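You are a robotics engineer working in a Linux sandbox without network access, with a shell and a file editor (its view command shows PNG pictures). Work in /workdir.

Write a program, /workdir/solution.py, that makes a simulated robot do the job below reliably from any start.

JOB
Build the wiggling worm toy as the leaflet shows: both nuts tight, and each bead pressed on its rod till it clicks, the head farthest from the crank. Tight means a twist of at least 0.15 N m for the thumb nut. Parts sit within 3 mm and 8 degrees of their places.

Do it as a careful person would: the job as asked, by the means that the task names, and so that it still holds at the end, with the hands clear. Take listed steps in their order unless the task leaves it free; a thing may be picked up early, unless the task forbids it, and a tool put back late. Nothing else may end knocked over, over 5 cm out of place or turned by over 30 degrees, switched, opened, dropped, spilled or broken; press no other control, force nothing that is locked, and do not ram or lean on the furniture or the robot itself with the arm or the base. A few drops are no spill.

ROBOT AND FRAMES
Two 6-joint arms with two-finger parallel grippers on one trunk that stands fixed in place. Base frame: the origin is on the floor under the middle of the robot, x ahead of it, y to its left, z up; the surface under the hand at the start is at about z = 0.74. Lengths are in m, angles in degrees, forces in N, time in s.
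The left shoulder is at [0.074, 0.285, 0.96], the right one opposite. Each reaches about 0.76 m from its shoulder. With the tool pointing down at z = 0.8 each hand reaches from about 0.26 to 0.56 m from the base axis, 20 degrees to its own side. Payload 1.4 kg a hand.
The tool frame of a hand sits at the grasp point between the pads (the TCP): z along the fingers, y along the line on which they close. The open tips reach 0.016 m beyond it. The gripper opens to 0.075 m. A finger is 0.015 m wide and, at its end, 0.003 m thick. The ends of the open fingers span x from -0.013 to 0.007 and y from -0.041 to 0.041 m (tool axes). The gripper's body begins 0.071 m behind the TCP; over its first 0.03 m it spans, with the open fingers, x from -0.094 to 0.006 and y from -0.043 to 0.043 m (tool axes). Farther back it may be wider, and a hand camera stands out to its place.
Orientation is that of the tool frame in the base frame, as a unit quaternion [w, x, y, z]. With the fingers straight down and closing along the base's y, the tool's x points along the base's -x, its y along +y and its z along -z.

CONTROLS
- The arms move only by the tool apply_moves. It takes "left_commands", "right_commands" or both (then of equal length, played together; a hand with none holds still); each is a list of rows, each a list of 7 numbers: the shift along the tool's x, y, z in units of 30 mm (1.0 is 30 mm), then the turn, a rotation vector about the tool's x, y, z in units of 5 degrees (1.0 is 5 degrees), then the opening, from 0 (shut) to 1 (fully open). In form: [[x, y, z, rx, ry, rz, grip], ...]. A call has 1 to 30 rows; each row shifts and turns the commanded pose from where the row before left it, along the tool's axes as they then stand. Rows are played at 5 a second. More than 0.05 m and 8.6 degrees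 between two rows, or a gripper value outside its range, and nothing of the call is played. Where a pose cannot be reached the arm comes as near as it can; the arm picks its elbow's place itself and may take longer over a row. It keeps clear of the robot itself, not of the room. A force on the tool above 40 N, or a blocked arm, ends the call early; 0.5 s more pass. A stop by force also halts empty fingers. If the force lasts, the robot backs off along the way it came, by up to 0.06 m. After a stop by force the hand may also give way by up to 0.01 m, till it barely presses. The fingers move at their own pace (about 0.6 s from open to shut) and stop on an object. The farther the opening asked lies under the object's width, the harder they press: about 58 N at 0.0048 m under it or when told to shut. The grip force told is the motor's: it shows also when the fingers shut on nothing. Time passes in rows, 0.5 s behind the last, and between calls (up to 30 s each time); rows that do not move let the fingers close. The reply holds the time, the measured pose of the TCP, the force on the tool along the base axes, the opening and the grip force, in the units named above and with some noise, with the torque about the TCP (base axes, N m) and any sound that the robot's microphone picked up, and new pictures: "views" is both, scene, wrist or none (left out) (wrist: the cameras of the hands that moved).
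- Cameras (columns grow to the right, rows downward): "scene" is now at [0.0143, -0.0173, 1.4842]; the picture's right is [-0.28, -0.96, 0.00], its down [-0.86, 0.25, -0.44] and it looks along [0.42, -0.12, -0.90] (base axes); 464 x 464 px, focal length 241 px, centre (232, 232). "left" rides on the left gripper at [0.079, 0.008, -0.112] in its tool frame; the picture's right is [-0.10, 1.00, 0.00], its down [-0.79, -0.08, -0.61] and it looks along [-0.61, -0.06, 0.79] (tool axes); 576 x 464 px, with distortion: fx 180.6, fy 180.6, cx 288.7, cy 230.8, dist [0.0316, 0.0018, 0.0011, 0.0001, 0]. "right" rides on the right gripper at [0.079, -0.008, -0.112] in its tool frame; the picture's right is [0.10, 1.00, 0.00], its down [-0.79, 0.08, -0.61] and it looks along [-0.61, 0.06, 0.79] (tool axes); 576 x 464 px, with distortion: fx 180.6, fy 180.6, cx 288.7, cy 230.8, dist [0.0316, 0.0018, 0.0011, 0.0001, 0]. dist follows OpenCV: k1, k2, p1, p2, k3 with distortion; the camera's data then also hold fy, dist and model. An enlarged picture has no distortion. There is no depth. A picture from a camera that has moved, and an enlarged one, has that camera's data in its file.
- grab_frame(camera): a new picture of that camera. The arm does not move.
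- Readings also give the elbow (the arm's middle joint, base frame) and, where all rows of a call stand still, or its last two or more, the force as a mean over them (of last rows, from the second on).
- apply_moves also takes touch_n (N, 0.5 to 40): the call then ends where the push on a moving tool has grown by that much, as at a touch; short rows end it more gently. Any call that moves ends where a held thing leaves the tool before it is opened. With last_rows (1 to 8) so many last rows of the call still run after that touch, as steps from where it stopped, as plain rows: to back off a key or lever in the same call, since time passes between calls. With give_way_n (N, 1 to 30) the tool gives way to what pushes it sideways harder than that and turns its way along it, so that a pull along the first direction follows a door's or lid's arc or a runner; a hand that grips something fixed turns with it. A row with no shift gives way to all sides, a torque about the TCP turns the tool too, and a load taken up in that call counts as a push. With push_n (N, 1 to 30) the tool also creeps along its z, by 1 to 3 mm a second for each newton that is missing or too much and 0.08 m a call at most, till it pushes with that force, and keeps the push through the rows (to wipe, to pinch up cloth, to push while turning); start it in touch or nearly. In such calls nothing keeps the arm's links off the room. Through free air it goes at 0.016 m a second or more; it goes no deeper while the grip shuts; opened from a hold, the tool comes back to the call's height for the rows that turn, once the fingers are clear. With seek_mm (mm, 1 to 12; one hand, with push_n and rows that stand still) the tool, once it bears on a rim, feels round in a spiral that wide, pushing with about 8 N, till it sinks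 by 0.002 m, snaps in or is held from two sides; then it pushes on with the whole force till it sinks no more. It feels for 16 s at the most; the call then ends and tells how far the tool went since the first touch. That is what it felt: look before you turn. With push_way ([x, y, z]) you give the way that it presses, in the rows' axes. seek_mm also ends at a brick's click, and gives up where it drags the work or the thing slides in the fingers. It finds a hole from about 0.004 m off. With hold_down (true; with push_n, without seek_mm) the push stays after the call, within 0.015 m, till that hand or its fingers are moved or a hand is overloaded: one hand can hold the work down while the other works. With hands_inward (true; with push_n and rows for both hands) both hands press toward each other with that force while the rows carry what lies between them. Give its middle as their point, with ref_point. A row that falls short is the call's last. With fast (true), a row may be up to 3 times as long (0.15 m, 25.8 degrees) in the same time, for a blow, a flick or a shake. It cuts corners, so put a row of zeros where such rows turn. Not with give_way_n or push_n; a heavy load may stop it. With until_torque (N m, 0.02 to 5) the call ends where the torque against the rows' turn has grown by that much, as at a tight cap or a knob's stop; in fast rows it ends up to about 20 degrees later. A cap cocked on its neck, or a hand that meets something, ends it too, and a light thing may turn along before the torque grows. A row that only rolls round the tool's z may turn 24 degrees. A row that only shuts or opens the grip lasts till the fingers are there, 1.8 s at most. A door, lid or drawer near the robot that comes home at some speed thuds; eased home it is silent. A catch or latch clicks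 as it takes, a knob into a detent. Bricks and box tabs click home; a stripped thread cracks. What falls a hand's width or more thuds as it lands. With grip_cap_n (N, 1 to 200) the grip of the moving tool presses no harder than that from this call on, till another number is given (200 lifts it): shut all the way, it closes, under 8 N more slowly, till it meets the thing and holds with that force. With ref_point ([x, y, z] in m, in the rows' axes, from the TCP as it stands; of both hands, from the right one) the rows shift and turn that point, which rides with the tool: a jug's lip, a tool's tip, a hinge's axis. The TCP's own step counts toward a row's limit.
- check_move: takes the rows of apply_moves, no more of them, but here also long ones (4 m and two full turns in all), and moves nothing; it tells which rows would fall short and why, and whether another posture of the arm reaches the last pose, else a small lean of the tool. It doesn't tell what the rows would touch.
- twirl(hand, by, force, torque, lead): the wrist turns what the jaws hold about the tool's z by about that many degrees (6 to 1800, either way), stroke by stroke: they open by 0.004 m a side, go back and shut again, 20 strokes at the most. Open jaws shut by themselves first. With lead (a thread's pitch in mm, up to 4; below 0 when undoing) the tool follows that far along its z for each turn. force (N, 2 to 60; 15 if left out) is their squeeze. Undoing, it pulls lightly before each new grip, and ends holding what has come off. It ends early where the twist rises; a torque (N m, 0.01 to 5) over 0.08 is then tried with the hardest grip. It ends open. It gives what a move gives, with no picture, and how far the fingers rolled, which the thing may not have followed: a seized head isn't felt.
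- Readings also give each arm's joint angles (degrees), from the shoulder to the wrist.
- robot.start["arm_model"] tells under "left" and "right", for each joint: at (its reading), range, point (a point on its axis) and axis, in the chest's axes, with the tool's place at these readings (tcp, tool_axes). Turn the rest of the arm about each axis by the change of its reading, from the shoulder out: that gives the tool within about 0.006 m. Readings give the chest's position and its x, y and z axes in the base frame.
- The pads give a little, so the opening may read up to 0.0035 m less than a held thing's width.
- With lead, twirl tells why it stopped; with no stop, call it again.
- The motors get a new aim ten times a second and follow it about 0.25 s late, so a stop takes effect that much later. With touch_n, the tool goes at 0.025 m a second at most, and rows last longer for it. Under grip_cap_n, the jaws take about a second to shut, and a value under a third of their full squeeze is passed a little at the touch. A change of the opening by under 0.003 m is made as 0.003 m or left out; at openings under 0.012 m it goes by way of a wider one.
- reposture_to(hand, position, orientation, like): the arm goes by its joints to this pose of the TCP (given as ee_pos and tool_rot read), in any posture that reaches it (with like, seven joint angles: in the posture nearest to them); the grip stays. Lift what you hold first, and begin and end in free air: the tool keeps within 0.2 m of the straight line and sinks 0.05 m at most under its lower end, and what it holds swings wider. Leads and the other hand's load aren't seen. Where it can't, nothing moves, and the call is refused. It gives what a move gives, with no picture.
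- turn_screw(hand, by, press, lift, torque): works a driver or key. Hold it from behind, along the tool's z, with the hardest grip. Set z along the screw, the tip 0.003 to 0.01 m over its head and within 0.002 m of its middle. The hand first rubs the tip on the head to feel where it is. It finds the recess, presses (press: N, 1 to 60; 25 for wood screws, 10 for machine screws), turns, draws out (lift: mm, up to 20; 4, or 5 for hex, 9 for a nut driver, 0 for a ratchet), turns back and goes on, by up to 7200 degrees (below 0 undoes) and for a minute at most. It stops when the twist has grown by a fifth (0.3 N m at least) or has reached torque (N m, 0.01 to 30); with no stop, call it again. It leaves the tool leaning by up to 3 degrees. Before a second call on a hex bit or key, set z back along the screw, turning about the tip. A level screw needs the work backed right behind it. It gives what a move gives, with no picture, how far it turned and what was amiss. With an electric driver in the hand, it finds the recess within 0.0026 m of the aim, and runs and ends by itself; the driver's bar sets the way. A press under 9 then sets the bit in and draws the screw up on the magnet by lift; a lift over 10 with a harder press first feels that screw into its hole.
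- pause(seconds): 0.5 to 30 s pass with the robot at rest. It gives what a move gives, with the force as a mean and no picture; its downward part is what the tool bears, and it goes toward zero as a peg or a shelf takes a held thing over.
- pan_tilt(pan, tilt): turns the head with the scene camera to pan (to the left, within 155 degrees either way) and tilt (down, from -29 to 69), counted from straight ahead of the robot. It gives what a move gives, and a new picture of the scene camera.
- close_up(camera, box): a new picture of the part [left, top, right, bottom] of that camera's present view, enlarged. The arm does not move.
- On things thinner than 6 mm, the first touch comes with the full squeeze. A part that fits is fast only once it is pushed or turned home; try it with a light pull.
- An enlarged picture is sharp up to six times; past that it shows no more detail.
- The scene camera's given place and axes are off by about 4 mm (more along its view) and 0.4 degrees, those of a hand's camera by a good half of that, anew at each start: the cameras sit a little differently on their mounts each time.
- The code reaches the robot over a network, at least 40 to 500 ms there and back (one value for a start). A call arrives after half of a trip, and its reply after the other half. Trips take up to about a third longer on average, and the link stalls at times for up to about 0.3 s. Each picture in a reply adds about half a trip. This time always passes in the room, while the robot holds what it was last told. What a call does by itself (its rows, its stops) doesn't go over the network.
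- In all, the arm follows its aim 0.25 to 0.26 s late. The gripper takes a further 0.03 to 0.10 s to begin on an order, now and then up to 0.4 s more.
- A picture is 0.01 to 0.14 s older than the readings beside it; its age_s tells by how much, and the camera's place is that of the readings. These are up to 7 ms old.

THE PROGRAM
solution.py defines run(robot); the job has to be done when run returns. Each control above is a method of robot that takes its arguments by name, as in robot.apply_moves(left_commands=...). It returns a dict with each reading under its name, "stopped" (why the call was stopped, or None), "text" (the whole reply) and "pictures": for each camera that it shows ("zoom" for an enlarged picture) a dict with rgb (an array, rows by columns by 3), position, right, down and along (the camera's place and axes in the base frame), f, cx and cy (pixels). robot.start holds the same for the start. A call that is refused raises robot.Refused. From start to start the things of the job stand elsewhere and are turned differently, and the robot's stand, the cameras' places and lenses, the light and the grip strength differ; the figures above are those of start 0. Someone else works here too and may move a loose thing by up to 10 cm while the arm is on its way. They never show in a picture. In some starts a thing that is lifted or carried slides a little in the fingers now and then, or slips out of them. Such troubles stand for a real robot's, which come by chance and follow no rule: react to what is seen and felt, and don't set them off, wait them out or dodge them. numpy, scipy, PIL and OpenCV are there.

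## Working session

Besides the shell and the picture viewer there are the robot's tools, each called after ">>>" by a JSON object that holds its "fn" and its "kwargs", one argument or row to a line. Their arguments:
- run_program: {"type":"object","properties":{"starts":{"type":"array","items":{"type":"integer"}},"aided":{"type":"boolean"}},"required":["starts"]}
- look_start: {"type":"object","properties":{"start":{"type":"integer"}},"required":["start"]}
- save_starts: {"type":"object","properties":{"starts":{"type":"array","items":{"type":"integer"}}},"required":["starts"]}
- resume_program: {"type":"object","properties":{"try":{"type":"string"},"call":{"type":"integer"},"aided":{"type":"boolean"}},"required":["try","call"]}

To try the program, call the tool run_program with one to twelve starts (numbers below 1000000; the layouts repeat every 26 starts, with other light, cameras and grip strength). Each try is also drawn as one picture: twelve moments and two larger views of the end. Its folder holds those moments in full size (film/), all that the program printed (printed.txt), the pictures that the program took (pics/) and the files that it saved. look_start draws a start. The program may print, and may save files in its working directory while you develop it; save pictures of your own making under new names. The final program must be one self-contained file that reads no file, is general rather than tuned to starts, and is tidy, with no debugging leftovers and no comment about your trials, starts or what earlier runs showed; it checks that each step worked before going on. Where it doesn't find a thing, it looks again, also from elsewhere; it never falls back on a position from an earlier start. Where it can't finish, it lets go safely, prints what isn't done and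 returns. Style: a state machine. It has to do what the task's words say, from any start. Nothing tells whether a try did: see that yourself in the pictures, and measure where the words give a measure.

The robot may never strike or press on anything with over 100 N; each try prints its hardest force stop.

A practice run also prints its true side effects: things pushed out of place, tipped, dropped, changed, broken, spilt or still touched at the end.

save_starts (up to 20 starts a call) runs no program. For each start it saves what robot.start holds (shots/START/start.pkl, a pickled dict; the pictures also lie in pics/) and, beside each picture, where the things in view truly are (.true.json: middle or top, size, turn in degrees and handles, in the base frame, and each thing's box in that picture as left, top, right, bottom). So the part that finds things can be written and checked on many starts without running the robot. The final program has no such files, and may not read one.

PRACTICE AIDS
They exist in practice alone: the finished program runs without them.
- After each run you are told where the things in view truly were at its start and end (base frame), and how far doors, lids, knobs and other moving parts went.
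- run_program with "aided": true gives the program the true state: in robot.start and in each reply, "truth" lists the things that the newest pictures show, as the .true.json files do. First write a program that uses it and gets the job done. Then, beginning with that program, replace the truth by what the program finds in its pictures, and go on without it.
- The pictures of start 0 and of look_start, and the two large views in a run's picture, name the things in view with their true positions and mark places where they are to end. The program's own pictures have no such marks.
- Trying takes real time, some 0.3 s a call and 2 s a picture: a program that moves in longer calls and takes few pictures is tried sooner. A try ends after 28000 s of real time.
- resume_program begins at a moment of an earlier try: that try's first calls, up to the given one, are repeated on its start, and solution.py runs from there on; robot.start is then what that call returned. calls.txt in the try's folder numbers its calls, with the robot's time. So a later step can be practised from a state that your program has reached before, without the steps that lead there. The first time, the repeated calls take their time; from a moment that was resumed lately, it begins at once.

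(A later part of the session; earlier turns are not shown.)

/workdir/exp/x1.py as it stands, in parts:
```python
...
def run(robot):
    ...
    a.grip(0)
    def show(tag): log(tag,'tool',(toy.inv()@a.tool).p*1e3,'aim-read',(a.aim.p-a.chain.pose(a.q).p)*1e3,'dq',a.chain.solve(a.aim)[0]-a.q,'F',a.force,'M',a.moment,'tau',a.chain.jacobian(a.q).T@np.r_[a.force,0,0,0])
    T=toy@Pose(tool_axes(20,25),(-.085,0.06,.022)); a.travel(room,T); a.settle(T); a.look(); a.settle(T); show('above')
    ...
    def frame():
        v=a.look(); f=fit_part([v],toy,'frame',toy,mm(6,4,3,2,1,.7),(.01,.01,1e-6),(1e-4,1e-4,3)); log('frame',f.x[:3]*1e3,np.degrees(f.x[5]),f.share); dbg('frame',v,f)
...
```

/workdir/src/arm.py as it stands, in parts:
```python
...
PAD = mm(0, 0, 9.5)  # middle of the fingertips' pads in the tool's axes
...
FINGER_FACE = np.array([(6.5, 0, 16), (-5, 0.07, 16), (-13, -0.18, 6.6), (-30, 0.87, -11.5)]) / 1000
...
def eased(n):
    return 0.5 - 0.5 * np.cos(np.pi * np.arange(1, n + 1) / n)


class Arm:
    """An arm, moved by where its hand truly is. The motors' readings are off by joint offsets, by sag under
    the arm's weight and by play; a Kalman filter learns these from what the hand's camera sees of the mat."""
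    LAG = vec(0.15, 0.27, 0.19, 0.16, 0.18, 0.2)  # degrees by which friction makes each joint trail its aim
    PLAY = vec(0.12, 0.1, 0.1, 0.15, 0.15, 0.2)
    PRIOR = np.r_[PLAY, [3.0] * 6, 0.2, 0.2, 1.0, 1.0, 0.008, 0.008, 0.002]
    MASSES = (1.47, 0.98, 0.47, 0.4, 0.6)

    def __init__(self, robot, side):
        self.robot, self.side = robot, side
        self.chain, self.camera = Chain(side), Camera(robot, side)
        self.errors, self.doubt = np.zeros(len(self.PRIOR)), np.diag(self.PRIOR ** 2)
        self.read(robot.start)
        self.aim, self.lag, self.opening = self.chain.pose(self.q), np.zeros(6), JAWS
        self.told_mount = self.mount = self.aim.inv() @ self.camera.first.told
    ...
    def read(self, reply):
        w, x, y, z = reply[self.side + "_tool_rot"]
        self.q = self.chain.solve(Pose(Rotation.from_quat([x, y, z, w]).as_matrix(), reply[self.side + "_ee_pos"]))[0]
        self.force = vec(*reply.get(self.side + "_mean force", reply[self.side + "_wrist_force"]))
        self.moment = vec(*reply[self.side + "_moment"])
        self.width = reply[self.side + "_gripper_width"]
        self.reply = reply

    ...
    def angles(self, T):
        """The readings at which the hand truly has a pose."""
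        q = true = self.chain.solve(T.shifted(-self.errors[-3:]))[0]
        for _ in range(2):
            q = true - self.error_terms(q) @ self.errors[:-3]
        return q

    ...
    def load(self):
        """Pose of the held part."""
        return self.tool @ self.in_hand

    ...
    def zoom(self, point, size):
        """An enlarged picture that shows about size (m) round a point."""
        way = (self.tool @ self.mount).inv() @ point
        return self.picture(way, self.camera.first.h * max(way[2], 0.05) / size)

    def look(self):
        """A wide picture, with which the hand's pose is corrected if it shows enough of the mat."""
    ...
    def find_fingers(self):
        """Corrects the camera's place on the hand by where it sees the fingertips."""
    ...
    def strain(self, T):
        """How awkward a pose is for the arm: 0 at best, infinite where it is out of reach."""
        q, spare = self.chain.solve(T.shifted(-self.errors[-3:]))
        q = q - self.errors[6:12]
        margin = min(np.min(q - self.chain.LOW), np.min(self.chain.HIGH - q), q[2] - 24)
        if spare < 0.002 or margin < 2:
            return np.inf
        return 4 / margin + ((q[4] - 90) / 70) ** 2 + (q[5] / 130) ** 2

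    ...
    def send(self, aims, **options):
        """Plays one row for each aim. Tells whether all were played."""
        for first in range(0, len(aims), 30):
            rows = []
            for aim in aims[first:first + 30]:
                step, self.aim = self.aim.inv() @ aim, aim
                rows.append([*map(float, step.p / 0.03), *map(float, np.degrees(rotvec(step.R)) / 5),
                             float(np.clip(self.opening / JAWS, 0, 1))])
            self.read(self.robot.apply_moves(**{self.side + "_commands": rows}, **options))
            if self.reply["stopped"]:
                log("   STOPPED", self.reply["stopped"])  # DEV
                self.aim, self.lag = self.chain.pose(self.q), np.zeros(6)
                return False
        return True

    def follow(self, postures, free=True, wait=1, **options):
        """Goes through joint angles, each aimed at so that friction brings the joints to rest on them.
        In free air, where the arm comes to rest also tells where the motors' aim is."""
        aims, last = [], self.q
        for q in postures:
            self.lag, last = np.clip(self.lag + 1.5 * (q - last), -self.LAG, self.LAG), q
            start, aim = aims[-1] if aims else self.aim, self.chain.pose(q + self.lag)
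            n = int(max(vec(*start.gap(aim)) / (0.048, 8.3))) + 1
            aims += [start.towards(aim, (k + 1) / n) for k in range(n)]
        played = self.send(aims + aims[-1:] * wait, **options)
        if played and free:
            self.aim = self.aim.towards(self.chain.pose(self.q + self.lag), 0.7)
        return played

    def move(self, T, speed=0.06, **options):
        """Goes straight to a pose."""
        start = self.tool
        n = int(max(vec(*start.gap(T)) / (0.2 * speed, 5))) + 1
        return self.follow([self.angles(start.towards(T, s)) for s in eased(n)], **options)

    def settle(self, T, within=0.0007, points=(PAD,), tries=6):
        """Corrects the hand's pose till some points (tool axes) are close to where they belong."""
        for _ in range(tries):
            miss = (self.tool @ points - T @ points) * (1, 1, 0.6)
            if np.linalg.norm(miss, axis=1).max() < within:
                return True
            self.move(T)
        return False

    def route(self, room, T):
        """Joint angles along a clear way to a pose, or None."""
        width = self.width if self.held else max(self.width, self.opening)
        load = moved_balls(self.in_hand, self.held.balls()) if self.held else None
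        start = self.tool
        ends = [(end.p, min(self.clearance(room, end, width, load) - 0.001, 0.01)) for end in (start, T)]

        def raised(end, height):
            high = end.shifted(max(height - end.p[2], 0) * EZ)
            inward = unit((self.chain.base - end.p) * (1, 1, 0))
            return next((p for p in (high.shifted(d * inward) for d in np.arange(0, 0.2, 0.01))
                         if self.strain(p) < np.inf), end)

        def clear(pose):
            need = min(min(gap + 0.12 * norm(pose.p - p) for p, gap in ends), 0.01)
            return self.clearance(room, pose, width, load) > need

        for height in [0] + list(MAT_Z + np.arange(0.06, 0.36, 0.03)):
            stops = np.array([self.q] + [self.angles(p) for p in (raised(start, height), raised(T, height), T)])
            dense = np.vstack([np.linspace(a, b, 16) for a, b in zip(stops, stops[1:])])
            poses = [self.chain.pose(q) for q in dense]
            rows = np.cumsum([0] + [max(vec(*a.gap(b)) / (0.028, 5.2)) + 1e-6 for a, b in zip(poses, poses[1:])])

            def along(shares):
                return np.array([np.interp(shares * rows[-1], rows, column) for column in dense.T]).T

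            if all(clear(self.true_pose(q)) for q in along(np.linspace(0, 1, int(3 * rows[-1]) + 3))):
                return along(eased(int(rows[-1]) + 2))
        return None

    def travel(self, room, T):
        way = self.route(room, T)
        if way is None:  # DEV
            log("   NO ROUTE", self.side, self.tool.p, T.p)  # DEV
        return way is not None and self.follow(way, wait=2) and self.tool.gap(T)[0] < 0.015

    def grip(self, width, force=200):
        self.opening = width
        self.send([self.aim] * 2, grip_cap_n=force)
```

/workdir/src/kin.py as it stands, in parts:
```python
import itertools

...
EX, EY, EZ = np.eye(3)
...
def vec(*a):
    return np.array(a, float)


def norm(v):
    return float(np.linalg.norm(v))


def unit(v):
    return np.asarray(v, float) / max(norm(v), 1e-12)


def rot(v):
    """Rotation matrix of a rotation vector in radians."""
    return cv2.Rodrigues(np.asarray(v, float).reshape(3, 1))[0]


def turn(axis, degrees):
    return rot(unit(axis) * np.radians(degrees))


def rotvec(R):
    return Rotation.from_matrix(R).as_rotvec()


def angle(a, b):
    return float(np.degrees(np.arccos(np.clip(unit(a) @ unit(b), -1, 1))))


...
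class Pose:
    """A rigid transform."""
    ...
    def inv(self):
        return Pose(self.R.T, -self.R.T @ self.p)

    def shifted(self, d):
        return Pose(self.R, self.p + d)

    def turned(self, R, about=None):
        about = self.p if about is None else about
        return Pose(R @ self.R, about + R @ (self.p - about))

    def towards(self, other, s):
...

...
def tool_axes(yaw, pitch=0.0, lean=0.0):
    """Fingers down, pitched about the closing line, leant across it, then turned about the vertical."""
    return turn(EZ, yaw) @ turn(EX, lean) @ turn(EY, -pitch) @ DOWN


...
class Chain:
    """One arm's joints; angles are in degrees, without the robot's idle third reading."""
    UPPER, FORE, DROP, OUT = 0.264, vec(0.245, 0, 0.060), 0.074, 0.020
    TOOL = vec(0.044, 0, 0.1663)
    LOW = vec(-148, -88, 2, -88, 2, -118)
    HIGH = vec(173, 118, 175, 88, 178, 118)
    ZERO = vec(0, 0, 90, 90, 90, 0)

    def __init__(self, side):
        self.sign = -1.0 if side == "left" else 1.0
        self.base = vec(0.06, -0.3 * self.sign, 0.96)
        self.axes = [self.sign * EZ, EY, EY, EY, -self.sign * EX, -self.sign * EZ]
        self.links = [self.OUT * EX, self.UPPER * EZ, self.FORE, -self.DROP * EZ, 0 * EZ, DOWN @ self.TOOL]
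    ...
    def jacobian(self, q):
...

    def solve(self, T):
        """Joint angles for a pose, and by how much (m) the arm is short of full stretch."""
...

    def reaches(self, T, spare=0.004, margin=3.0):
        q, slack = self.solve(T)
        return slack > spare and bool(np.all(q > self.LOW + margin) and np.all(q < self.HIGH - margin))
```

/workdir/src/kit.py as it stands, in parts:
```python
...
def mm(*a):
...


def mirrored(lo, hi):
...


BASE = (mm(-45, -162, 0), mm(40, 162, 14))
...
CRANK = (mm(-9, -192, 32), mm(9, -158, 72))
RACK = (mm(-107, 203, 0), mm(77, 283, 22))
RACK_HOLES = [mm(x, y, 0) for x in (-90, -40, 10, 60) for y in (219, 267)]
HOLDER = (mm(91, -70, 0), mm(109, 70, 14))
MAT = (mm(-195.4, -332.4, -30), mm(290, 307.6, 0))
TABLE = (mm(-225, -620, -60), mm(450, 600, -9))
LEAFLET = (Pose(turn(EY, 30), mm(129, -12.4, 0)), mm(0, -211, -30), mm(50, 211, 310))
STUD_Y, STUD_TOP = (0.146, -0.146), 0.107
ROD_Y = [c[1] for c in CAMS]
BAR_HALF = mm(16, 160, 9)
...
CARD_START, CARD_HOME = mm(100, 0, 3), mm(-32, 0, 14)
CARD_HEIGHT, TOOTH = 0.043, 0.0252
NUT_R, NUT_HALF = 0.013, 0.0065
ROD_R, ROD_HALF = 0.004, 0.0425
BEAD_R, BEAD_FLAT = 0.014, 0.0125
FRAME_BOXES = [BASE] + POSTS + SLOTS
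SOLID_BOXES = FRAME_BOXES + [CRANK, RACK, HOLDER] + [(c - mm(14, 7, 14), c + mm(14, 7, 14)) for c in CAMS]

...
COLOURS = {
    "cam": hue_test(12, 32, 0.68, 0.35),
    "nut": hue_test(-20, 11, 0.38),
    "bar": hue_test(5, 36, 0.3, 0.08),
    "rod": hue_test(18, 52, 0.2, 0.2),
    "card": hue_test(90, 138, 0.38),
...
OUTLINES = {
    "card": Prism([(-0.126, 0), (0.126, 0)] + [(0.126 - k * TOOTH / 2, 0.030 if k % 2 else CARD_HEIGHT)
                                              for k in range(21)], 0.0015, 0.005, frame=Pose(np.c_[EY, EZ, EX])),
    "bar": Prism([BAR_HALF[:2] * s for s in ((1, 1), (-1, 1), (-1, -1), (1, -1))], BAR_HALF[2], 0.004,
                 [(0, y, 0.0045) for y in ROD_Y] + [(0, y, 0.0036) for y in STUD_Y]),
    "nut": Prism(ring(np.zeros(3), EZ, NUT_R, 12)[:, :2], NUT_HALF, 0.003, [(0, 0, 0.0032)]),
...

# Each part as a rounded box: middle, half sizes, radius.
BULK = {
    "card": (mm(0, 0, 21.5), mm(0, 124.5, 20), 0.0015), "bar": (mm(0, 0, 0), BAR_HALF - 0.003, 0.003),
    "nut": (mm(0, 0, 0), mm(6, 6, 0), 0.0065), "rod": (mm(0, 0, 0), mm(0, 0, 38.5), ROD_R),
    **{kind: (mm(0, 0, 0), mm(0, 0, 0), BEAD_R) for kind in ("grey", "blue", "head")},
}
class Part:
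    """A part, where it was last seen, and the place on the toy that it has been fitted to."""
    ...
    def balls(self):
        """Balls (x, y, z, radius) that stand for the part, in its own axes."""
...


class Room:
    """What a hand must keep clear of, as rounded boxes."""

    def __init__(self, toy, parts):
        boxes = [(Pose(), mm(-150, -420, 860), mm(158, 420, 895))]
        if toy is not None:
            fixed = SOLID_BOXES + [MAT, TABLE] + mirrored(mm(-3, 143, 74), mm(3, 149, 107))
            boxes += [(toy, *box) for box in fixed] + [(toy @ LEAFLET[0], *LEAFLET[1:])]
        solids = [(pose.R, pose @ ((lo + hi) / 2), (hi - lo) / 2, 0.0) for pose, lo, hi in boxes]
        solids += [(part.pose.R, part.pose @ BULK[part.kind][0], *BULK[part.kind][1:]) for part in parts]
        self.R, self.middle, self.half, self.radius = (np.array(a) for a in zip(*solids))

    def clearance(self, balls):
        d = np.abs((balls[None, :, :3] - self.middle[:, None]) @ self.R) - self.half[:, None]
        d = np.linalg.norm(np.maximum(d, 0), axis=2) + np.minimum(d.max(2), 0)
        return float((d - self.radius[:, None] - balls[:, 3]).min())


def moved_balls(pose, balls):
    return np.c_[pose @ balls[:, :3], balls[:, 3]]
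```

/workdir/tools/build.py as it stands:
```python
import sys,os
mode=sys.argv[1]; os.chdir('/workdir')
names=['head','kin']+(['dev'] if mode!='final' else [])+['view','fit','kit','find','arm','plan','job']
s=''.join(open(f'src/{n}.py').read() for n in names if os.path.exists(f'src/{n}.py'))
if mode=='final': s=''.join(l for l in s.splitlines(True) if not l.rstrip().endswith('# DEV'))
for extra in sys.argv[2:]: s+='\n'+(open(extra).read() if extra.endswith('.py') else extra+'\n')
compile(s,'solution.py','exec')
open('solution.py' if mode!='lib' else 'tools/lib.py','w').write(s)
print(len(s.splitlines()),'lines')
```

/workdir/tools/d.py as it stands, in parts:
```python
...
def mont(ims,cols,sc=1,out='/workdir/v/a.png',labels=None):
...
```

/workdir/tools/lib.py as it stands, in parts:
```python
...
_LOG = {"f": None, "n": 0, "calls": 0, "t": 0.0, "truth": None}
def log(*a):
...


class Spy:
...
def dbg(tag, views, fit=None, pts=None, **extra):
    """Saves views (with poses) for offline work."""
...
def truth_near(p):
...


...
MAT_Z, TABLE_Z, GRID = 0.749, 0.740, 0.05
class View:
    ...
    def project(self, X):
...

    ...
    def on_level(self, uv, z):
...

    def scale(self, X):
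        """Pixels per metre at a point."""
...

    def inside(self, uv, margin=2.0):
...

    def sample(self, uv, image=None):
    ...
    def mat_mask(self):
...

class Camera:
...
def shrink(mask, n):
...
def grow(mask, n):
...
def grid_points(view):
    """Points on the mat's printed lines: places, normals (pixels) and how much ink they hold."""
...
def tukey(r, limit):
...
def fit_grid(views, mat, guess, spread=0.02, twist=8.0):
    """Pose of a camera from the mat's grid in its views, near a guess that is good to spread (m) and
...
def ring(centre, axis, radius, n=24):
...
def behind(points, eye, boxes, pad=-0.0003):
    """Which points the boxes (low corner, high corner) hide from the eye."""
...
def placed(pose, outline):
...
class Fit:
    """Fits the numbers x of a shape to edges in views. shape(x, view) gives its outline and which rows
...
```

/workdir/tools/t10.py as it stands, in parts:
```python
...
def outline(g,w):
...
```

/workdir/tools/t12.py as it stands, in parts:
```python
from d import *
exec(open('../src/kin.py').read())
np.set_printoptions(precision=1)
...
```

```bash
cd /workdir
python3 - <<'EOF'
s=open('src/kit.py').read()
s=s[:s.index("class Room:")]+'''def moved_balls(pose, balls):
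    return np.c_[pose @ balls[:, :3], balls[:, 3]]


class Room:
    """What a hand must keep clear of: boxes (pose, low corner, high corner) and parts."""

    def __init__(self, boxes=(), parts=()):
        boxes = [(Pose(), *box) for box in TRUNK] + list(boxes)
        solids = [(pose.R, pose @ ((lo + hi) / 2), (hi - lo) / 2, 0.0) for pose, lo, hi in boxes]
        solids += [(part.pose.R, part.pose @ BULK[part.kind][0], *BULK[part.kind][1:]) for part in parts]
        self.R, self.middle, self.half, self.radius = (np.array(a) for a in zip(*solids))

    def gaps(self, points, which=slice(None)):
        d = np.abs((points[None] - self.middle[which, None]) @ self.R[which]) - self.half[which, None]
        return np.linalg.norm(np.maximum(d, 0), axis=2) + np.minimum(d.max(2), 0) - self.radius[which, None]

    def clearance(self, balls):
        middle = (balls[:, :3].min(0) + balls[:, :3].max(0)) / 2
        near = self.gaps(middle[None])[:, 0] < np.max(np.linalg.norm(balls[:, :3] - middle, axis=1) + balls[:, 3]) + 0.02
        return float(np.min(self.gaps(balls[:, :3], near) - balls[:, 3], initial=0.02))
'''
s=s.replace("SOLID_BOXES = FRAME_BOXES + [CRANK, RACK, HOLDER] + [","TOY_BOXES = FRAME_BOXES + [CRANK] + [")
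s=s.replace("STUD_Y, STUD_TOP =","TRUNK = [(mm(-150, -440, 813), mm(167, 440, 852))] + mirrored(mm(0, 245, 850), mm(115, 355, 1000))  # base frame\nSTUDS = mirrored(mm(-3, 143, 74), mm(3, 149, 107))\nSTUD_Y, STUD_TOP =")
s=s.replace("FRAME_BOXES = [BASE]",'BEADS = ("grey", "blue", "head")\nFRAME_BOXES = [BASE]')
s=s.replace('for kind in ("grey", "blue", "head")}','for kind in BEADS}')
open('src/kit.py','w').write(s)
s=open('src/kin.py').read()
s=s.replace("LOW = vec(-148, -88, 2, -88, 2, -118)","LOW = vec(-148, -20, 24, -88, 2, -118)")
s=s[:s.index("\n    def reaches")]
open('src/kin.py','w').write(s)
s=open('src/arm.py').read()
s=s.replace(", q[2] - 24)",")")
s=s.replace('''            if self.reply["stopped"]:
''','''            if self.reply["stopped"] or "out of reach" in self.reply["text"]:
''')
s=s.replace('''            self.aim = self.aim.towards(self.chain.pose(self.q + self.lag), 0.7)
''','''            seen = self.chain.pose(self.q + self.lag)
            self.aim = self.aim.towards(seen, min(0.45 + self.aim.gap(seen)[0] / 0.008, 1))
''')
s=s.replace('''        n = int(max(vec(*start.gap(T)) / (0.2 * speed, 5))) + 1
        return self.follow([self.angles(start.towards(T, s)) for s in eased(n)], **options)
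''','''        n = int(max(vec(*start.gap(T)) / (0.2 * speed, 4))) + 1
        return self.follow([self.angles(start.towards(T, (k + 1) / n)) for k in range(n)], **options)
''')
s=s.replace("def settle(self, T, within=0.0007, points=(PAD,), tries=6):","def settle(self, T, within=0.0009, points=(PAD,), tries=4):").replace("* (1, 1, 0.6)","* (1, 1, 0.5)")
s=s.replace('''    def route(self, room, T):''','''    def push(self, T, force, point, rows=4, wait=2):
        """Aims beyond a pose by as much as the soft joints need to exert a force at a point."""
        q = self.angles(T)
        torque = self.chain.jacobian(q).T @ np.r_[force, np.cross(point - T.p, force)]
        start, end = self.chain.solve(self.aim)[0], q + np.degrees(torque / self.STIFFNESS)
        return self.send([self.chain.pose(start + (end - start) * min((k + 1) / rows, 1)) for k in range(rows + wait)])

    def route(self, room, T):''')
s=s.replace("    MASSES = (","    STIFFNESS = vec(80, 80, 80, 10, 10, 10)\n    MASSES = (")
open('src/arm.py','w').write(s)
EOF
cat > src/find.py <<'EOF'


# ---------------------------------------------------------------- finding things
ROUGH = mm(6, 4, 3, 2, 1.2, 0.7, 0.5)
FINE = mm(2.5, 1.5, 0.8, 0.4)


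def blobs(mask, least):
    """Middles (pixels) of a mask's patches of at least so many pixels."""
    _, _, stats, middles = cv2.connectedComponentsWithStats(mask.astype(np.uint8))
    return middles[1:][stats[1:, cv2.CC_STAT_AREA] >= least]


def mat_region(view):
    """Mask of all that lies within the mat's outline."""
    mask = grow(shrink(view.mat_mask(), 1), 5).astype(np.uint8)
    contours = cv2.findContours(mask, cv2.RETR_EXTERNAL, cv2.CHAIN_APPROX_SIMPLE)[0]
    region = np.zeros_like(mask)
    if contours:
        cv2.fillConvexPoly(region, cv2.convexHull(max(contours, key=cv2.contourArea)), 1)
    return region > 0


def rough_toy(view):
    """The toy's pose from its row of orange cams and its red crank, or None."""
    region = mat_region(view)
    cams = view.on_level(blobs(shrink(COLOURS["cam"](view) & region, 1), 20), MAT_Z + 0.046)
    if len(cams) < 8:
        return None
    near = [np.sort(np.linalg.norm(cams - c, axis=1))[1] < 0.04 for c in cams]
    cams = cams[near, :2]
    if len(cams) < 7:
        return None
    middle = vec(*cams.mean(0), MAT_Z)
    along = np.r_[np.linalg.svd(cams - cams.mean(0))[2][0], 0]
    red = view.on_level(blobs(COLOURS["nut"](view) & region, 15), MAT_Z + 0.062)
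    if not len(red):
        return None
    along *= min((1, -1), key=lambda s: np.linalg.norm((red - middle + 0.18 * s * along)[:, :2], axis=1).min())
    return Pose(np.c_[np.cross(along, EZ), along, EZ], middle)


def find_mat(views, near):
    """A crossing of the mat's grid close to a point, with the grid's direction."""
    points, ways = [], []
    for view in views:
        uv, n, _ = grid_points(view)
        points.append(view.on_level(uv, MAT_Z))
        ways.append(view.on_level(uv + n[:, ::-1] * (1, -1), MAT_Z) - points[-1])
    points, ways = np.vstack(points) - near, np.vstack(ways)
    yaw = np.degrees(np.angle(np.exp(4j * np.arctan2(ways[:, 1], ways[:, 0])).sum())) / 4

    def waves(a):
        return np.exp(2j * np.pi * (points @ turn(EZ, a))[:, :2] / GRID).sum(0)

    yaw = max(yaw + np.arange(-3, 3, 0.05), key=lambda a: np.abs(waves(a)).sum())
    return Pose(turn(EZ, yaw), near) @ Pose(None, np.r_[np.angle(waves(yaw)) * GRID / (2 * np.pi), 0])


class Bench:
    """What is known of the work: the toy, the site where it first stood on the mat, and the parts."""

    def __init__(self, site):
        self.site, self.toy, self.parts = site, site, []

    def room(self, *without):
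        boxes = [(self.toy, *box) for box in TOY_BOXES + STUDS]
        boxes += [(self.site, *box) for box in (RACK, HOLDER, MAT, TABLE)] + [(self.site @ LEAFLET[0], *LEAFLET[1:])]
        return Room(boxes, [part for part in self.parts if part not in without])

    def fitted(self, kind, place):
        return next((part for part in self.parts if (part.kind, part.place) == (kind, place)), None)

    def loose(self, kind):
        return [part for part in self.parts if part.kind == kind and part.place is None]

    def floor_under(self, point, inset=0.0):
        """Height of the mat or the table under a point."""
        p = (self.site.inv() @ point)[..., :2]
        return np.where(np.all((p > MAT[0][:2] + inset) & (p < MAT[1][:2] - inset), -1), MAT_Z, TABLE_Z)

    def in_sight(self, view, points, kind=None, toy=None):
        """Which points neither the kit's large pieces, other than a kind of part, nor the robot hide in a view."""
        screens = [(toy or self.toy, TOY_BOXES), (self.site, [RACK, HOLDER, MAT]), (self.site @ LEAFLET[0], [LEAFLET[1:]])]
        screens += [(part.pose, [SCREENS[part.kind]]) for part in self.parts if part.kind in SCREENS.keys() - {kind}]
        seen = view.sample(view.project(points), view.blocked) < 0.5
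        for pose, boxes in screens:
            back = pose.inv()
            seen &= ~behind(back @ points, back @ view.pose.p, boxes)
        return seen

    def fit(self, views, kind, pose, reaches, shift=0.004, tilt=4.0, axes=np.eye(3)):
        """Pose of a part near a guess, which is good to shift (m) and tilt (degrees) along each of the axes."""
        sigma = np.r_[np.broadcast_to(shift, 3), np.radians(np.broadcast_to(tilt, 3))]
        free = np.eye(6)[:, (sigma > 0) & (np.arange(6) < (3 if kind in BEADS else 6))]

        def at(x):
            return Pose(rot(axes @ free[3:] @ x) @ pose.R, pose.p + axes @ free[:3] @ x)

        def shape(x, view):
            now = at(x)
            rows, seen = OUTLINES[kind](now.inv() @ view.pose.p)
            return placed(now, rows), seen

        def sight(x, view, points):
            return self.in_sight(view, points, kind, at(x) if kind == "frame" else None)

        fit = Fit(views, shape, np.zeros(free.shape[1]), sigma @ free, reaches, COLOURS.get(kind), sight)
        fit.pose = at(fit.x)
        return fit

    def move_toy(self, pose):
        shift, self.toy = pose @ self.toy.inv(), pose
        for part in self.parts:
            if part.place is not None:
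                part.pose = shift @ part.pose

    def track_toy(self, views):
        """Follows the toy, which is light and slides: by its bar once that is on, else by its frame."""
        bar = self.fitted("bar", 0)
        kind, pose = ("bar", bar.pose) if bar else ("frame", self.toy)

        def fit_from(guess, reaches):
            return self.fit(views, kind, guess, reaches, mm(4, 4, 0), (0, 0, 1.5))

        fit = fit_from(pose, FINE)
        if fit.share < 0.55:
            guesses = [pose @ Pose(turn(EZ, yaw), mm(x, y, 0)) for x, y, yaw in
                       ((0, 0, 0), (8, 0, 0), (-8, 0, 0), (0, 8, 0), (0, -8, 0), (0, 0, 3), (0, 0, -3))]
            other = max((fit_from(guess, np.r_[ROUGH[:3], FINE]) for guess in guesses), key=lambda f: f.share)
            fit = other if other.share > fit.share + 0.05 else fit
        log("   toy", kind, (pose.inv() @ fit.pose).p[:2] * 1e3, np.degrees(rotvec(pose.R.T @ fit.pose.R)[2]), fit.share, fit.count)  # DEV
        dbg("toy", views, fit, toy=self.toy, pose=fit.pose)  # DEV
        if fit.share > 0.4 and fit.count > 40:
            self.move_toy(fit.pose @ pose.inv() @ self.toy)
            return True
        return False

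    def round_spots(self, view, kind, near=None, radius=0.0):
        """Places where something round of the kind's size and colour seems to lie, best first."""
        size, height = (NUT_R, NUT_HALF) if kind == "nut" else (BEAD_R, BEAD_FLAT)
        x, y = np.meshgrid(np.arange(-0.23, 0.32, 0.003), np.arange(-0.56, 0.45, 0.003))
        X = self.site @ np.c_[x.ravel(), y.ravel(), np.zeros(x.size)]
        if near is not None:
            X = X[np.linalg.norm((X - near)[:, :2], axis=1) < radius]
        X[:, 2] = self.floor_under(X) + height
        mask = COLOURS[kind](view).astype(np.float32)
        X = X[view.inside(view.project(X), 5) & (view.scale(X) * size > 7)]
        X = X[view.sample(view.project(X), cv2.blur(mask, (15, 15))) > 0.4]
        X = X[self.in_sight(view, X + 0.004 * EZ)]
        u = np.cross(X - view.pose.p, view.pose.R[:, 1])
        v = np.cross(X - view.pose.p, u)
        u, v = (size * a / np.linalg.norm(a, axis=1, keepdims=True) for a in (u, v))
        a = np.arange(16)[:, None] * np.pi / 8
        uv = view.project(X)
        spokes = (view.project(X + u) - uv)[:, None] * np.cos(a) + (view.project(X + v) - uv)[:, None] * np.sin(a)
        core, inner, outer = (uv[:, None] + k * spokes for k in (0.45, 0.78, 1.22))
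        fill = (view.sample(core, mask).mean(1) + view.sample(inner, mask).mean(1)) / 2
        step = np.linalg.norm(np.sqrt(view.sample(inner) + 4) - np.sqrt(view.sample(outer) + 4), axis=2)
        rim = np.minimum(step / 1.6, 1).mean(1)
        spots = []
        for i in np.argsort(-(fill + rim - 0.5 * view.sample(outer, mask).mean(1))):
            if fill[i] > 0.68 and rim[i] > 0.7 and all(norm(X[i] - s) > 0.018 for s in spots):
                spots.append(X[i])
        return spots[:10]

    def resting_tilts(self, point, reach, tilt):
        """Ways for a flat part to lie at a point: level, or leaning over an edge of the mat."""
        p = self.site.inv() @ point
        ways = [np.eye(3)]
        for out, gap in ((-EX, p[0] - MAT[0][0]), (-EY, p[1] - MAT[0][1]), (EY, MAT[1][1] - p[1])):
            if abs(gap) < reach:
                ways.append(turn(np.cross(EZ, self.site.R @ out), tilt))
        return ways

    def find_round(self, views, kind, near=None, radius=0.0):
        """Fits of the loose nuts, or beads of a kind, that the views show."""
        found = []
        for view in views:
            for spot in self.round_spots(view, kind, near, radius):
                if any(norm(spot - f.pose.p) < 0.02 for f in found):
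                    continue
                guesses = [Pose(None, spot)]
                if kind == "nut":
                    edgewise = view.on_level(view.project(spot), MAT_Z + 0.0035)
                    guesses += [Pose(R, edgewise) for R in self.resting_tilts(spot, 0.02, 32)[1:]]
                fit = max((self.fit(views, kind, g, ROUGH[1:], mm(5, 5, 2), (5, 5, 15)) for g in guesses),
                          key=lambda f: f.share)
                if fit.share > 0.6 and fit.count > 35 and all(norm(fit.pose.p - f.pose.p) > 0.02 for f in found):
                    found.append(fit)
        return found

    def find_bar(self, views):
        """Fits of the loose guide bar, found by its row of holes."""
        holes = []
        for view in views:
            size = 2 * int(0.008 * view.scale(self.site.p)) + 1
            around = cv2.morphologyEx(view.val, cv2.MORPH_CLOSE, np.ones((size, size), np.uint8))
            brown = (COLOURS["bar"](view) & (view.val > 0.6 * around)).astype(np.float32)
            for X in view.on_level(blobs(view.val < 0.55 * around, size ** 2 / 14), MAT_Z + 2 * BAR_HALF[2]):
                rim = view.project(ring(X, EZ, 0.009, 16)[:, :3])
                if view.inside(rim).all() and view.sample(rim, brown).mean() > 0.9:
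                    if all(norm(X - h) > 0.008 for h in holes):
                        holes.append(X)
        pattern, best = np.array(ROD_Y + list(STUD_Y)), (6.5, None)
        for a, b in itertools.combinations(holes, 2):
            for y in pattern if norm(b - a) > 0.11 else ():
                gaps = np.linalg.norm((a + np.outer(pattern - y, unit(b - a)))[:, None] - np.array(holes), axis=2)
                score = tukey(gaps.min(1), 0.008).sum()
                best = max(best, (score, (a - y * unit(b - a), unit(b - a))), key=lambda c: c[0])
        if best[1] is None:
            return []
        top, along = best[1]
        along *= np.sign(along @ self.site.R[:, 1])
        level = np.c_[np.cross(along, EZ), along, EZ]
        guesses = []
        for R in self.resting_tilts(top, 0.025, 22):
            for drop in (0, 0.004, 0.009):
                p = views[0].on_level(views[0].project(top), top[2] - drop)
                guesses.append(Pose(R @ level, p - BAR_HALF[2] * R[:, 2]))
        fit = max((self.fit(views, "bar", g, ROUGH[2:]) for g in guesses), key=lambda f: f.share)
        return [fit] if fit.share > 0.5 else []
EOF
python3 - <<'EOF'
s=open('/workdir/src/kit.py').read()
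s=s.replace("# Each part as a rounded box",'SCREENS = {"bar": (-BAR_HALF, BAR_HALF), "card": (mm(-1.5, -126, 0), mm(1.5, 126, 40))}\n# Each part as a rounded box')
open('/workdir/src/kit.py','w').write(s)
EOF
cat > src/plan.py <<'EOF'


# ---------------------------------------------------------------- choosing a grip
Grasp = collections.namedtuple("Grasp", "tool in_hand width cost")
Plan = collections.namedtuple("Plan", "arm grasp goal cost")
ROUND = [turn(EZ, a) for a in range(0, 360, 15)]


def holds(part):
    """Where a part may be pinched, in its own axes: point, closing line, thickness there, cost."""
    up = part.pose.R[2]
    if part.kind == "card":
        return [(vec(0, k * TOOTH, 0.026), s * EX, 0.003, 0.4 * abs(k)) for k in range(-2, 3) for s in (1, -1)]
    if part.kind == "bar":
        way = EX if abs(up[2]) > abs(up[0]) else EZ
        return [(0.015 * k * EY, s * way, 2 * BAR_HALF @ way, 0.5 * abs(k)) for k in range(-2, 3) for s in (1, -1)]
    if part.kind == "nut":
        return [(0 * EZ, R[:, 0], 0.025, 0.0) for R in ROUND[1::2]]
    if part.kind == "rod" and abs(up[2]) > 0.9:
        return [(0.025 * np.sign(up[2]) * EZ, R[:, 0], 2 * ROD_R, 0.0) for R in ROUND]
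    if part.kind == "rod":
        return [(z * EZ, s * unit(np.cross(up, EZ)), 2 * ROD_R, 0.0) for z in mm(25, -25) for s in (1, -1)]
    ways = [part.pose.R.T @ R[:, 0] for R in ROUND]
    return [(0 * EZ, way, 2 * BEAD_R, abs(way[2])) for way in ways if abs(way[2]) < 0.65]


def grasps(bench, part, pitches=np.arange(-32, 70, 6)):
    """Poses of the hand that take a part; the fingertips stay just off the mat."""
    found = []
    for point, way, width, cost in holds(part):
        for lean in {"card": (0, 5, 10, 15, 20, -5, -10, -15, -20), "bar": (0, 6, -6)}.get(part.kind, (0,)):
            pose = part.pose @ Pose().turned(turn(EY, lean), mm(0, 0, 5))
            y = pose.R @ way
            if abs(y[2]) > 0.45:
                continue
            z = unit(y[2] * y - EZ)
            for pitch in pitches:
                R = np.c_[np.cross(y, z), y, z] @ turn(EY, -pitch)
                tool = Pose(R, pose @ point - R @ PAD)
                if tool.p[2] < MAT_Z + 0.03:
                    tips = tool @ [(x, s * (width / 2 + 0.005), z) for x, _, z in FINGER_FACE for s in (1, -1)]
                    rise = max(np.max(bench.floor_under(tips, -0.003) - tips[:, 2]) + 0.0015, 0)
                    if rise > 0.0065:
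                        continue
                    tool = tool.shifted(rise * EZ)
                found.append(Grasp(tool, tool.inv() @ pose, width, cost + abs(lean) / 5 + ((pitch - 22) / 35) ** 2))
    return found


def best_plan(arms, room, part, options, goals, lift, entry):
    """The easiest of some grasps and goals. The hand must also reach a lift above the one and an entry above the other."""
    ranked = []
    for arm, grasp in itertools.product(arms, options):
        taking = arm.strain(grasp.tool.shifted(lift * EZ))
        if taking < np.inf:
            back, cost = grasp.in_hand.inv(), grasp.cost + max(taking, arm.strain(grasp.tool))
            ranked += [Plan(arm, grasp, goal, cost + extra + arm.strain((goal @ back).shifted(entry * EZ)))
                       for goal, extra in goals]

    def crowding(arm, tool, width, rise):
        if arm.strain(tool) == np.inf:
            return np.inf
        gap = min(arm.clearance(room, tool.shifted(h * EZ), width) + 0.002 * (h == 0) for h in (0, 0.003, rise / 2, rise))
        return np.inf if gap < 0.002 else 0.002 / gap

    best, taking = None, {}
    for plan in sorted(ranked, key=lambda p: p.cost):
        if plan.cost >= (best.cost if best else np.inf):
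            break
        arm, grasp = plan.arm, plan.grasp
        if (arm, id(grasp)) not in taking:
            taking[arm, id(grasp)] = crowding(arm, grasp.tool, grasp.width + 0.012, lift)
        cost = plan.cost + taking[arm, id(grasp)]
        if cost < (best.cost if best else np.inf):
            cost += crowding(arm, plan.goal @ grasp.in_hand.inv(), grasp.width + 0.002, entry)
            if cost < (best.cost if best else np.inf):
                best = plan._replace(cost=cost)
    return best
EOF
sed -i 's/^import itertools/import collections\nimport itertools/' src/kin.py
cat > exp/y0.py <<'EOF'
class X:
    def __init__(s,robot):
        s.robot=robot; s.arms=[Arm(robot,k) for k in ('left','right')]
        for a in s.arms: a.travel(Room(),a.rest)
        cam=Camera(robot,'scene'); robot.pan_tilt(pan=0,tilt=57)
        over=cam.view(vec(0,0,1),450); toy=rough_toy(over)
        V=[cam.view(over.told.inv()@(toy@vec(dx,dy,0)),1100) for dx in (-.11,.1) for dy in (-.3,-.06,.18)]
        mat=find_mat(V,toy.p); P,_=fit_grid(V,mat,over.told,.01,.5)
        for v in V+[over]: v.pose=P
        b=Bench(rough_toy(over)); b=s.b=Bench(b.fit(V,'frame',b.toy,mm(10,8,6,4,3,2,1,.7),mm(10,10,0),(0,0,3)).pose)
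        b.parts=[Part('card',b.site@Pose(None,CARD_START))]+[Part('rod',b.site@Pose(None,h+ROD_HALF*EZ)) for h in RACK_HOLES]
        b.parts+=[Part('bar',f.pose) for f in b.find_bar(V)]
        for k in ('nut',)+BEADS: b.parts+=[Part(k,f.pose) for f in b.find_round(V,k)]
        log([p.kind for p in b.parts])
        for a in s.arms:
            a.mat=mat; g=a.chain.sign
            for i,(x,y,z,yaw,pitch) in enumerate(((-.08,-.17,.2,0,15),(-.07,-.1,.15,60,25),(-.07,-.03,.14,20,35))):
                a.travel(b.room(),b.site@Pose(tool_axes(g*yaw,pitch),(x,g*y,z))); a.look()
                if i==0: a.find_fingers()
    def show(s,tag):
        a=s.a; log(tag,'tool',(s.b.toy.inv()@a.tool).p*1e3,'aim-read',(a.aim.p-a.chain.pose(a.q).p)*1e3,'F',a.force,'M',a.moment,'w',a.width*1e3,a.reply[a.side+'_gripper_force'])
    def pick(s,part,goals,lift,entry,size):
        b=s.b
        for k in range(3):
            t=time.process_time(); plan=best_plan(s.arms,b.room(part),part,grasps(b,part),goals,lift,entry); a=s.a=plan.arm; g=plan.grasp
            log('PLAN',part.kind,a.side,plan.cost,a.angles(g.tool),angle(g.tool.R[:,2],-EZ),time.process_time()-t)
            for o in s.arms:
                if o is not a and o.tool.gap(o.rest)[0]>.03: o.travel(b.room(),o.rest)
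            a.opening=g.width+(.03 if part.kind in('rod','card') else .02)
            a.travel(b.room(),g.tool.shifted(lift*EZ))
            V=[a.look(),a.zoom(g.tool@PAD,size)]
            flat=part.kind!='card' and part.kind!='rod'
            f=b.fit(V,part.kind,part.pose,ROUGH,mm(4,4,.5),(3,3,15 if part.kind=='nut' else 2)); dbg('pick_'+part.kind,V,f,pose=f.pose,toy=b.toy)
            log('seen',(f.pose.p-part.pose.p)*1e3,np.degrees(rotvec(f.pose.R@part.pose.R.T)),f.share,f.count)
            if f.share>.45: break
            F=b.find_round(V[:1],part.kind,part.pose.p,.12); log('search',len(F)); part.pose=F[0].pose
        T=f.pose@part.pose.inv()@g.tool; part.pose=f.pose
        a.opening=g.width+.012
        a.settle(T.shifted(.018*EZ),.0015); a.move(T.shifted(.004*EZ),.04); a.look(); a.settle(T,.001,tries=3); s.show('at'); log('miss',(a.tool.p-T.p)*1e3)
        a.grip(0); s.show('gripped')
        a.held=part; a.in_hand=Pose(g.in_hand.R,(a.tool.inv()@T@g.in_hand).p*(1,0,1))
        a.move(T.shifted(lift*EZ),.04); s.show('lifted'); s.in_hand([a.look()],size)
        return plan.goal
    def in_hand(s,V,size):
        a=s.a; k=a.held.kind; V=V+[a.zoom(a.tool@PAD if k!='rod' else a.load.p,size)]; a.held.pose=a.load
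        f=s.b.fit(V,k,a.load,FINE,mm(1.5,.7,1.5),(1,3,1) if k in('card','bar') else 4,a.tool.R); dbg('hand_'+k,V,f,pose=f.pose,tool=a.tool)
        log('   in hand',f.x[:3]*1e3,np.degrees(f.x[3:]),f.share,f.count)
        a.in_hand=a.tool.inv()@f.pose; a.held.pose=a.load
    def put(s,goal,entry,keys,size,depth=.007):
        a,b=s.a,s.b; goal=b.toy.inv()@goal; keys=np.array(keys)
        def at(h): return (b.toy@goal).shifted(h*EZ)@a.in_hand.inv()
        def err(tag): e=(a.load@keys-b.toy@goal@keys)*1e3; log(tag,*e,'F',a.force); return e
        a.travel(b.room(a.held),at(entry+.012)); v=a.look(); s.in_hand([v],size); b.track_toy([v])
        for k in range(5):
            a.settle(at(entry+.003),points=a.in_hand@keys); v=a.look(); a.held.pose=a.load; b.track_toy([v]); a.settle(at(entry+.003),points=a.in_hand@keys); err('hover')
            a.move(at(entry-depth),.015,free=False); e=err('peck')
            v=a.look(); s.in_hand([v],size); e=err('peck seen')
            if e[:,2].max()<entry*1e3-3 or a.held.kind not in('card','bar','rod'): break
        s.at,s.err=at,err
    def release(s,place,gap=.006):
        a,b=s.a,s.b; part=a.held; part.pose=a.load; a.grip(a.width+gap+.002); a.held=None; part.place=place; s.show('open')
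        a.move(a.tool.shifted(.03*EZ),.04); V=[a.look()]
        f=b.fit(V,part.kind,part.pose,ROUGH,.003,2); part.pose=f.pose; log('placed',(b.toy.inv()@f.pose).p*1e3,np.degrees(rotvec(b.toy.R.T@f.pose.R)),f.share,truth_near(f.pose.p)); dbg('placed',V,f,pose=f.pose,toy=b.toy)
def save(s,name='ck'):
    import types; m=types.ModuleType(__name__); m.__dict__.update(globals()); old=sys.modules.get(__name__); sys.modules[__name__]=m
    class P(pickle.Pickler):
        def persistent_id(self,o): return 'robot' if isinstance(o,Spy) else None
    P(open(f"{name}{_LOG['calls']}.pkl",'wb')).dump(s); log('CHECKPOINT',_LOG['calls'])
def restore(robot,run,n):
    import types; m=types.ModuleType(__name__); m.__dict__.update(globals()); sys.modules[__name__]=m
    class U(pickle.Unpickler):
        def persistent_load(self,i): return robot
    _LOG['calls']=n
    return U(open(f'/workdir/runs/{run}/ck{n}.pkl','rb')).load()
EOF
cat > exp/y1.py <<'EOF'
def run(robot):
    s=X(Spy(robot)); b=s.b; save(s)
    g=s.pick(b.loose('card')[0],[(b.toy@Pose(None,CARD_HOME),0)],.032,.034,.12)
    s.put(g,.022,[mm(0,118,0),mm(0,-118,0)],.12); s.a.move(s.at(-.004),.02,free=False); s.err('down'); s.release(0,.004); save(s)
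    g=s.pick(b.loose('bar')[0],[(b.toy@Pose(None,mm(0,0,83)),0)],.035,.045,.12)
    s.put(g,.033,[mm(0,146,-9),mm(0,-146,-9)],.12); s.a.move(s.at(.012),.02,free=False); s.err('down');s.a.move(s.at(-.004),.02,free=False); s.err('down'); s.release(0); save(s)
    g=s.pick(b.loose('nut')[0],[(b.toy@Pose(R,mm(0,-146,98.5)),0) for R in ROUND],.03,.027,.06); save(s)
    s.put(g,.015,[mm(0,0,-6.5)],.06); save(s)
EOF
python3 tools/build.py dev exp/y0.py exp/y1.py
cat > tools/show.py <<'EOF'
"""show.py run pattern... : montage of dbg views with fit marks"""
import sys,glob,pickle,cv2,numpy as np
sys.path.insert(0,'/workdir/tools')
from d import mont
args=sys.argv[1:]; opt={a.split('=')[0]:float(a.split('=')[1]) for a in args if '=' in a}; args=[a for a in args if '=' not in a]
ims=[];labels=[]
for pat in args[1:]:
    for f in sorted(glob.glob(f'/workdir/runs/{args[0]}/dbg/*{pat}*.pkl')):
        V,extra=pickle.load(open(f,'rb'))
        if 'v' in opt: V=[V[int(opt['v'])]]
        for v in V:
            im=cv2.imdecode(v['jpg'],1)[...,::-1].copy()
            if v['marks'] is not None and opt.get('m',1):
                for p,g in zip(*v['marks']): cv2.circle(im,(int(p[0]*8),int(p[1]*8)),9,(0,255,255) if g else (255,0,255),-1,cv2.LINE_AA,3)
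            if v['pts'] is not None and opt.get('m',1):
                c=(np.array(v['pts'])-v['p'])@v['R']; uv=v['f']*c[:,:2]/np.maximum(c[:,2:],1e-3)+v['c']
                for p in np.clip(uv,-1e4,1e4): cv2.circle(im,(int(p[0]*8),int(p[1]*8)),9,(255,255,255),-1,cv2.LINE_AA,3)
            ims.append(im[::-1,::-1] if im.shape[1]>500 else im); labels.append(f.split('/')[-3][-7:]+' '+f.split('/')[-1][:-4])
n=int(opt.get('n',12)); k=int(opt.get('k',0))
print(len(ims)); mont(ims[k:k+n],int(opt.get('c',3)),opt.get('s',.85),labels=labels[k:k+n])
EOF
```

```text
1313 lines
```

>>> {"fn": "run_program", "kwargs": {
  "starts": [15],
  "aided": true
}}

```text
start 15: the program crashed; ended at 73 s after 60 calls; force stops 0; side effects: none; picture: runs/012_start15/film.png
truly, at the start (base frame, m): guide bar middle [0.265, 0.037, 0.758], turned -90.0 degrees; grass card middle [0.51, 0.037, 0.773], turned -90.0 degrees; push rod middle [0.32, 0.304, 0.791], turned -90.0 degrees; push rod middle [0.37, 0.304, 0.791], turned -90.0 degrees; push rod middle [0.42, 0.304, 0.791], turned -90.0 degrees; push rod middle [0.47, 0.304, 0.791], turned -90.0 degrees; push rod middle [0.32, 0.256, 0.791], turned -90.0 degrees; push rod middle [0.37, 0.256, 0.791], turned -90.0 degrees; push rod middle [0.42, 0.256, 0.791], turned -90.0 degrees; push rod middle [0.47, 0.256, 0.791], turned -90.0 degrees; thumb nut middle [0.321, -0.122, 0.755], turned -49.0 degrees; thumb nut middle [0.331, -0.06, 0.755], turned -43.0 degrees; head bead middle [0.407, -0.286, 0.762], turned 0.0 degrees; body bead middle [0.216, -0.072, 0.762], turned 99.0 degrees; body bead middle [0.527, -0.269, 0.762], turned -2.0 degrees; body bead middle [0.37, -0.237, 0.762], turned 35.0 degrees
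truly, at the end (base frame, m): guide bar middle [0.264, 0.037, 0.758], turned -90.0 degrees; grass card middle [0.373, 0.037, 0.785], turned -90.0 degrees; push rod middle [0.32, 0.304, 0.791], turned -90.0 degrees; push rod middle [0.37, 0.304, 0.791], turned -90.0 degrees; push rod middle [0.42, 0.304, 0.791], turned -90.0 degrees; push rod middle [0.47, 0.304, 0.791], turned -90.0 degrees; push rod middle [0.32, 0.256, 0.791], turned -90.0 degrees; push rod middle [0.37, 0.256, 0.791], turned -90.0 degrees; push rod middle [0.42, 0.256, 0.791], turned -90.0 degrees; thumb nut middle [0.292, -0.122, 0.755], turned -45.0 degrees; thumb nut middle [0.292, -0.06, 0.755], turned -45.0 degrees; head bead middle [0.407, -0.286, 0.762], turned 0.0 degrees; body bead middle [0.216, -0.072, 0.762], turned 99.0 degrees; body bead middle [0.527, -0.269, 0.762], turned -2.0 degrees; body bead middle [0.37, -0.237, 0.762], turned 35.0 degrees; body bead middle [0.342, -0.313, 0.753], turned 73.0 degrees
Traceback (most recent call last):
  File "solution.py", line 1309, in run
    s.put(g,.022,[mm(0,118,0),mm(0,-118,0)],.12); s.a.move(s.at(-.004),.02,free=False); s.err('down'); s.release(0,.004); save(s)
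                                                                                                                          ~~~~^^^
  File "solution.py", line 1298, in save
    P(open(f"{name}{_LOG['calls']}.pkl",'wb')).dump(s); log('CHECKPOINT',_LOG['calls'])
    ~~~~~~~~~~~~~~~~~~~~~~~~~~~~~~~~~~~~~~~~~~~~~~~^^^
AttributeError: Can't get local object 'X.put.<locals>.at'
```

```bash
cd /workdir && grep -v " look " runs/012_start15/log.txt | cut -c1-220| sed 's/  */ /g'
```

```text
[10 8] ['card', 'rod', 'rod', 'rod', 'rod', 'rod', 'rod', 'rod', 'rod', 'bar', 'nut', 'nut', 'grey', 'grey', 'grey', 'grey', 'blue', 'blue', 'blue', 'head']
[16 18] fingers left [ 1.83 1.27 -1.27] 0.725
[26 32] fingers right [-0.14 1.88 0.24] 0.623
[29 37] TEXT right hand out of reach, approached as far as the arm can: row 4 (row 4: the arm would meet the other arm; short by 0.005 m and 3.0 degrees)
[29 37] STOPPED None
[30 37] CHECKPOINT 30
[30 37] PLAN card left 1.35 [ 27.48 58.55 60.43 48.29 68.31 -63.72] 22.0 0.426
[34 46] seen [-1.05 0.2 0.11] [ 0.11 1.93 -0.04] 0.694 218
[38 50] at tool [100.38 4.16 37.01] aim-read [-1.72 -0.42 -2.9 ] F [0.8 0.2 0.5] M [ 0.06 0.01 -0.03] w 15.4 0.0
[38 50] miss [ 0.25 0.47 -0.89]
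[39 52] gripped tool [100.19 3.88 36.65] aim-read [-1.52 -0.12 -2.5 ] F [-2.23 0.8 0.11] M [-0.01 0.03 0. ] w 2.4 51.6
[40 54] lifted tool [98.2 5.23 67.69] aim-read [ 0.36 -1.48 3.5 ] F [-0.7 0.5 -1.3] M [-0.01 -0.04 -0.01] w 2.4 51.1
[42 54] in hand [ 0.11 0.12 -0.22] [ 0.02 0.47 -0.02] 0.787 85
[42 54] NO ROUTE left [0.51 0.05 0.82] [0.38 0.04 0.83]
[44 54] in hand [ 0.22 -0.02 0.06] [ 0.04 -0.25 -0.01] 0.75 81
[44 54] toy frame [0.24 0.15] -0.064 0.849 45
[49 61] toy frame [-10.16 -1.66] 0.134 0.583 21
[53 66] hover [-2.07 0.7 25.03] [-2.03 0.7 24.21] F [ 2.5 -0.8 -0.9]
[54 68] peck [-2.25 0.66 16.76] [-2. 0.66 16.31] F [0.7 0.9 1.6]
[56 68] in hand [0.36 0. 0.02] [0.02 0.68 0.22] 0.778 84
[56 68] peck seen [-2.04 0.69 17.86] [-3.21 0.7 15.33] F [0.7 0.9 1.6]
[57 70] down [-2.11 1.15 1.93] [-2.07 1.15 1.35] F [-1. -0.6 2. ]
[58 71] open tool [-34.04 4.02 49.22] aim-read [ 1.06 0.89 -8.12] F [0.13 0.03 1.91] M [ 0.08 -0.08 -0.01] w 8.6 0.0
[60 73] placed [-34.04 0.59 16.18] [ 0.52 -0.57 0.33] 0.531 ('grass card', array([-2.73, -4.51, 19.82]), {'yaw': -90.0, 'tilt': 7})
```

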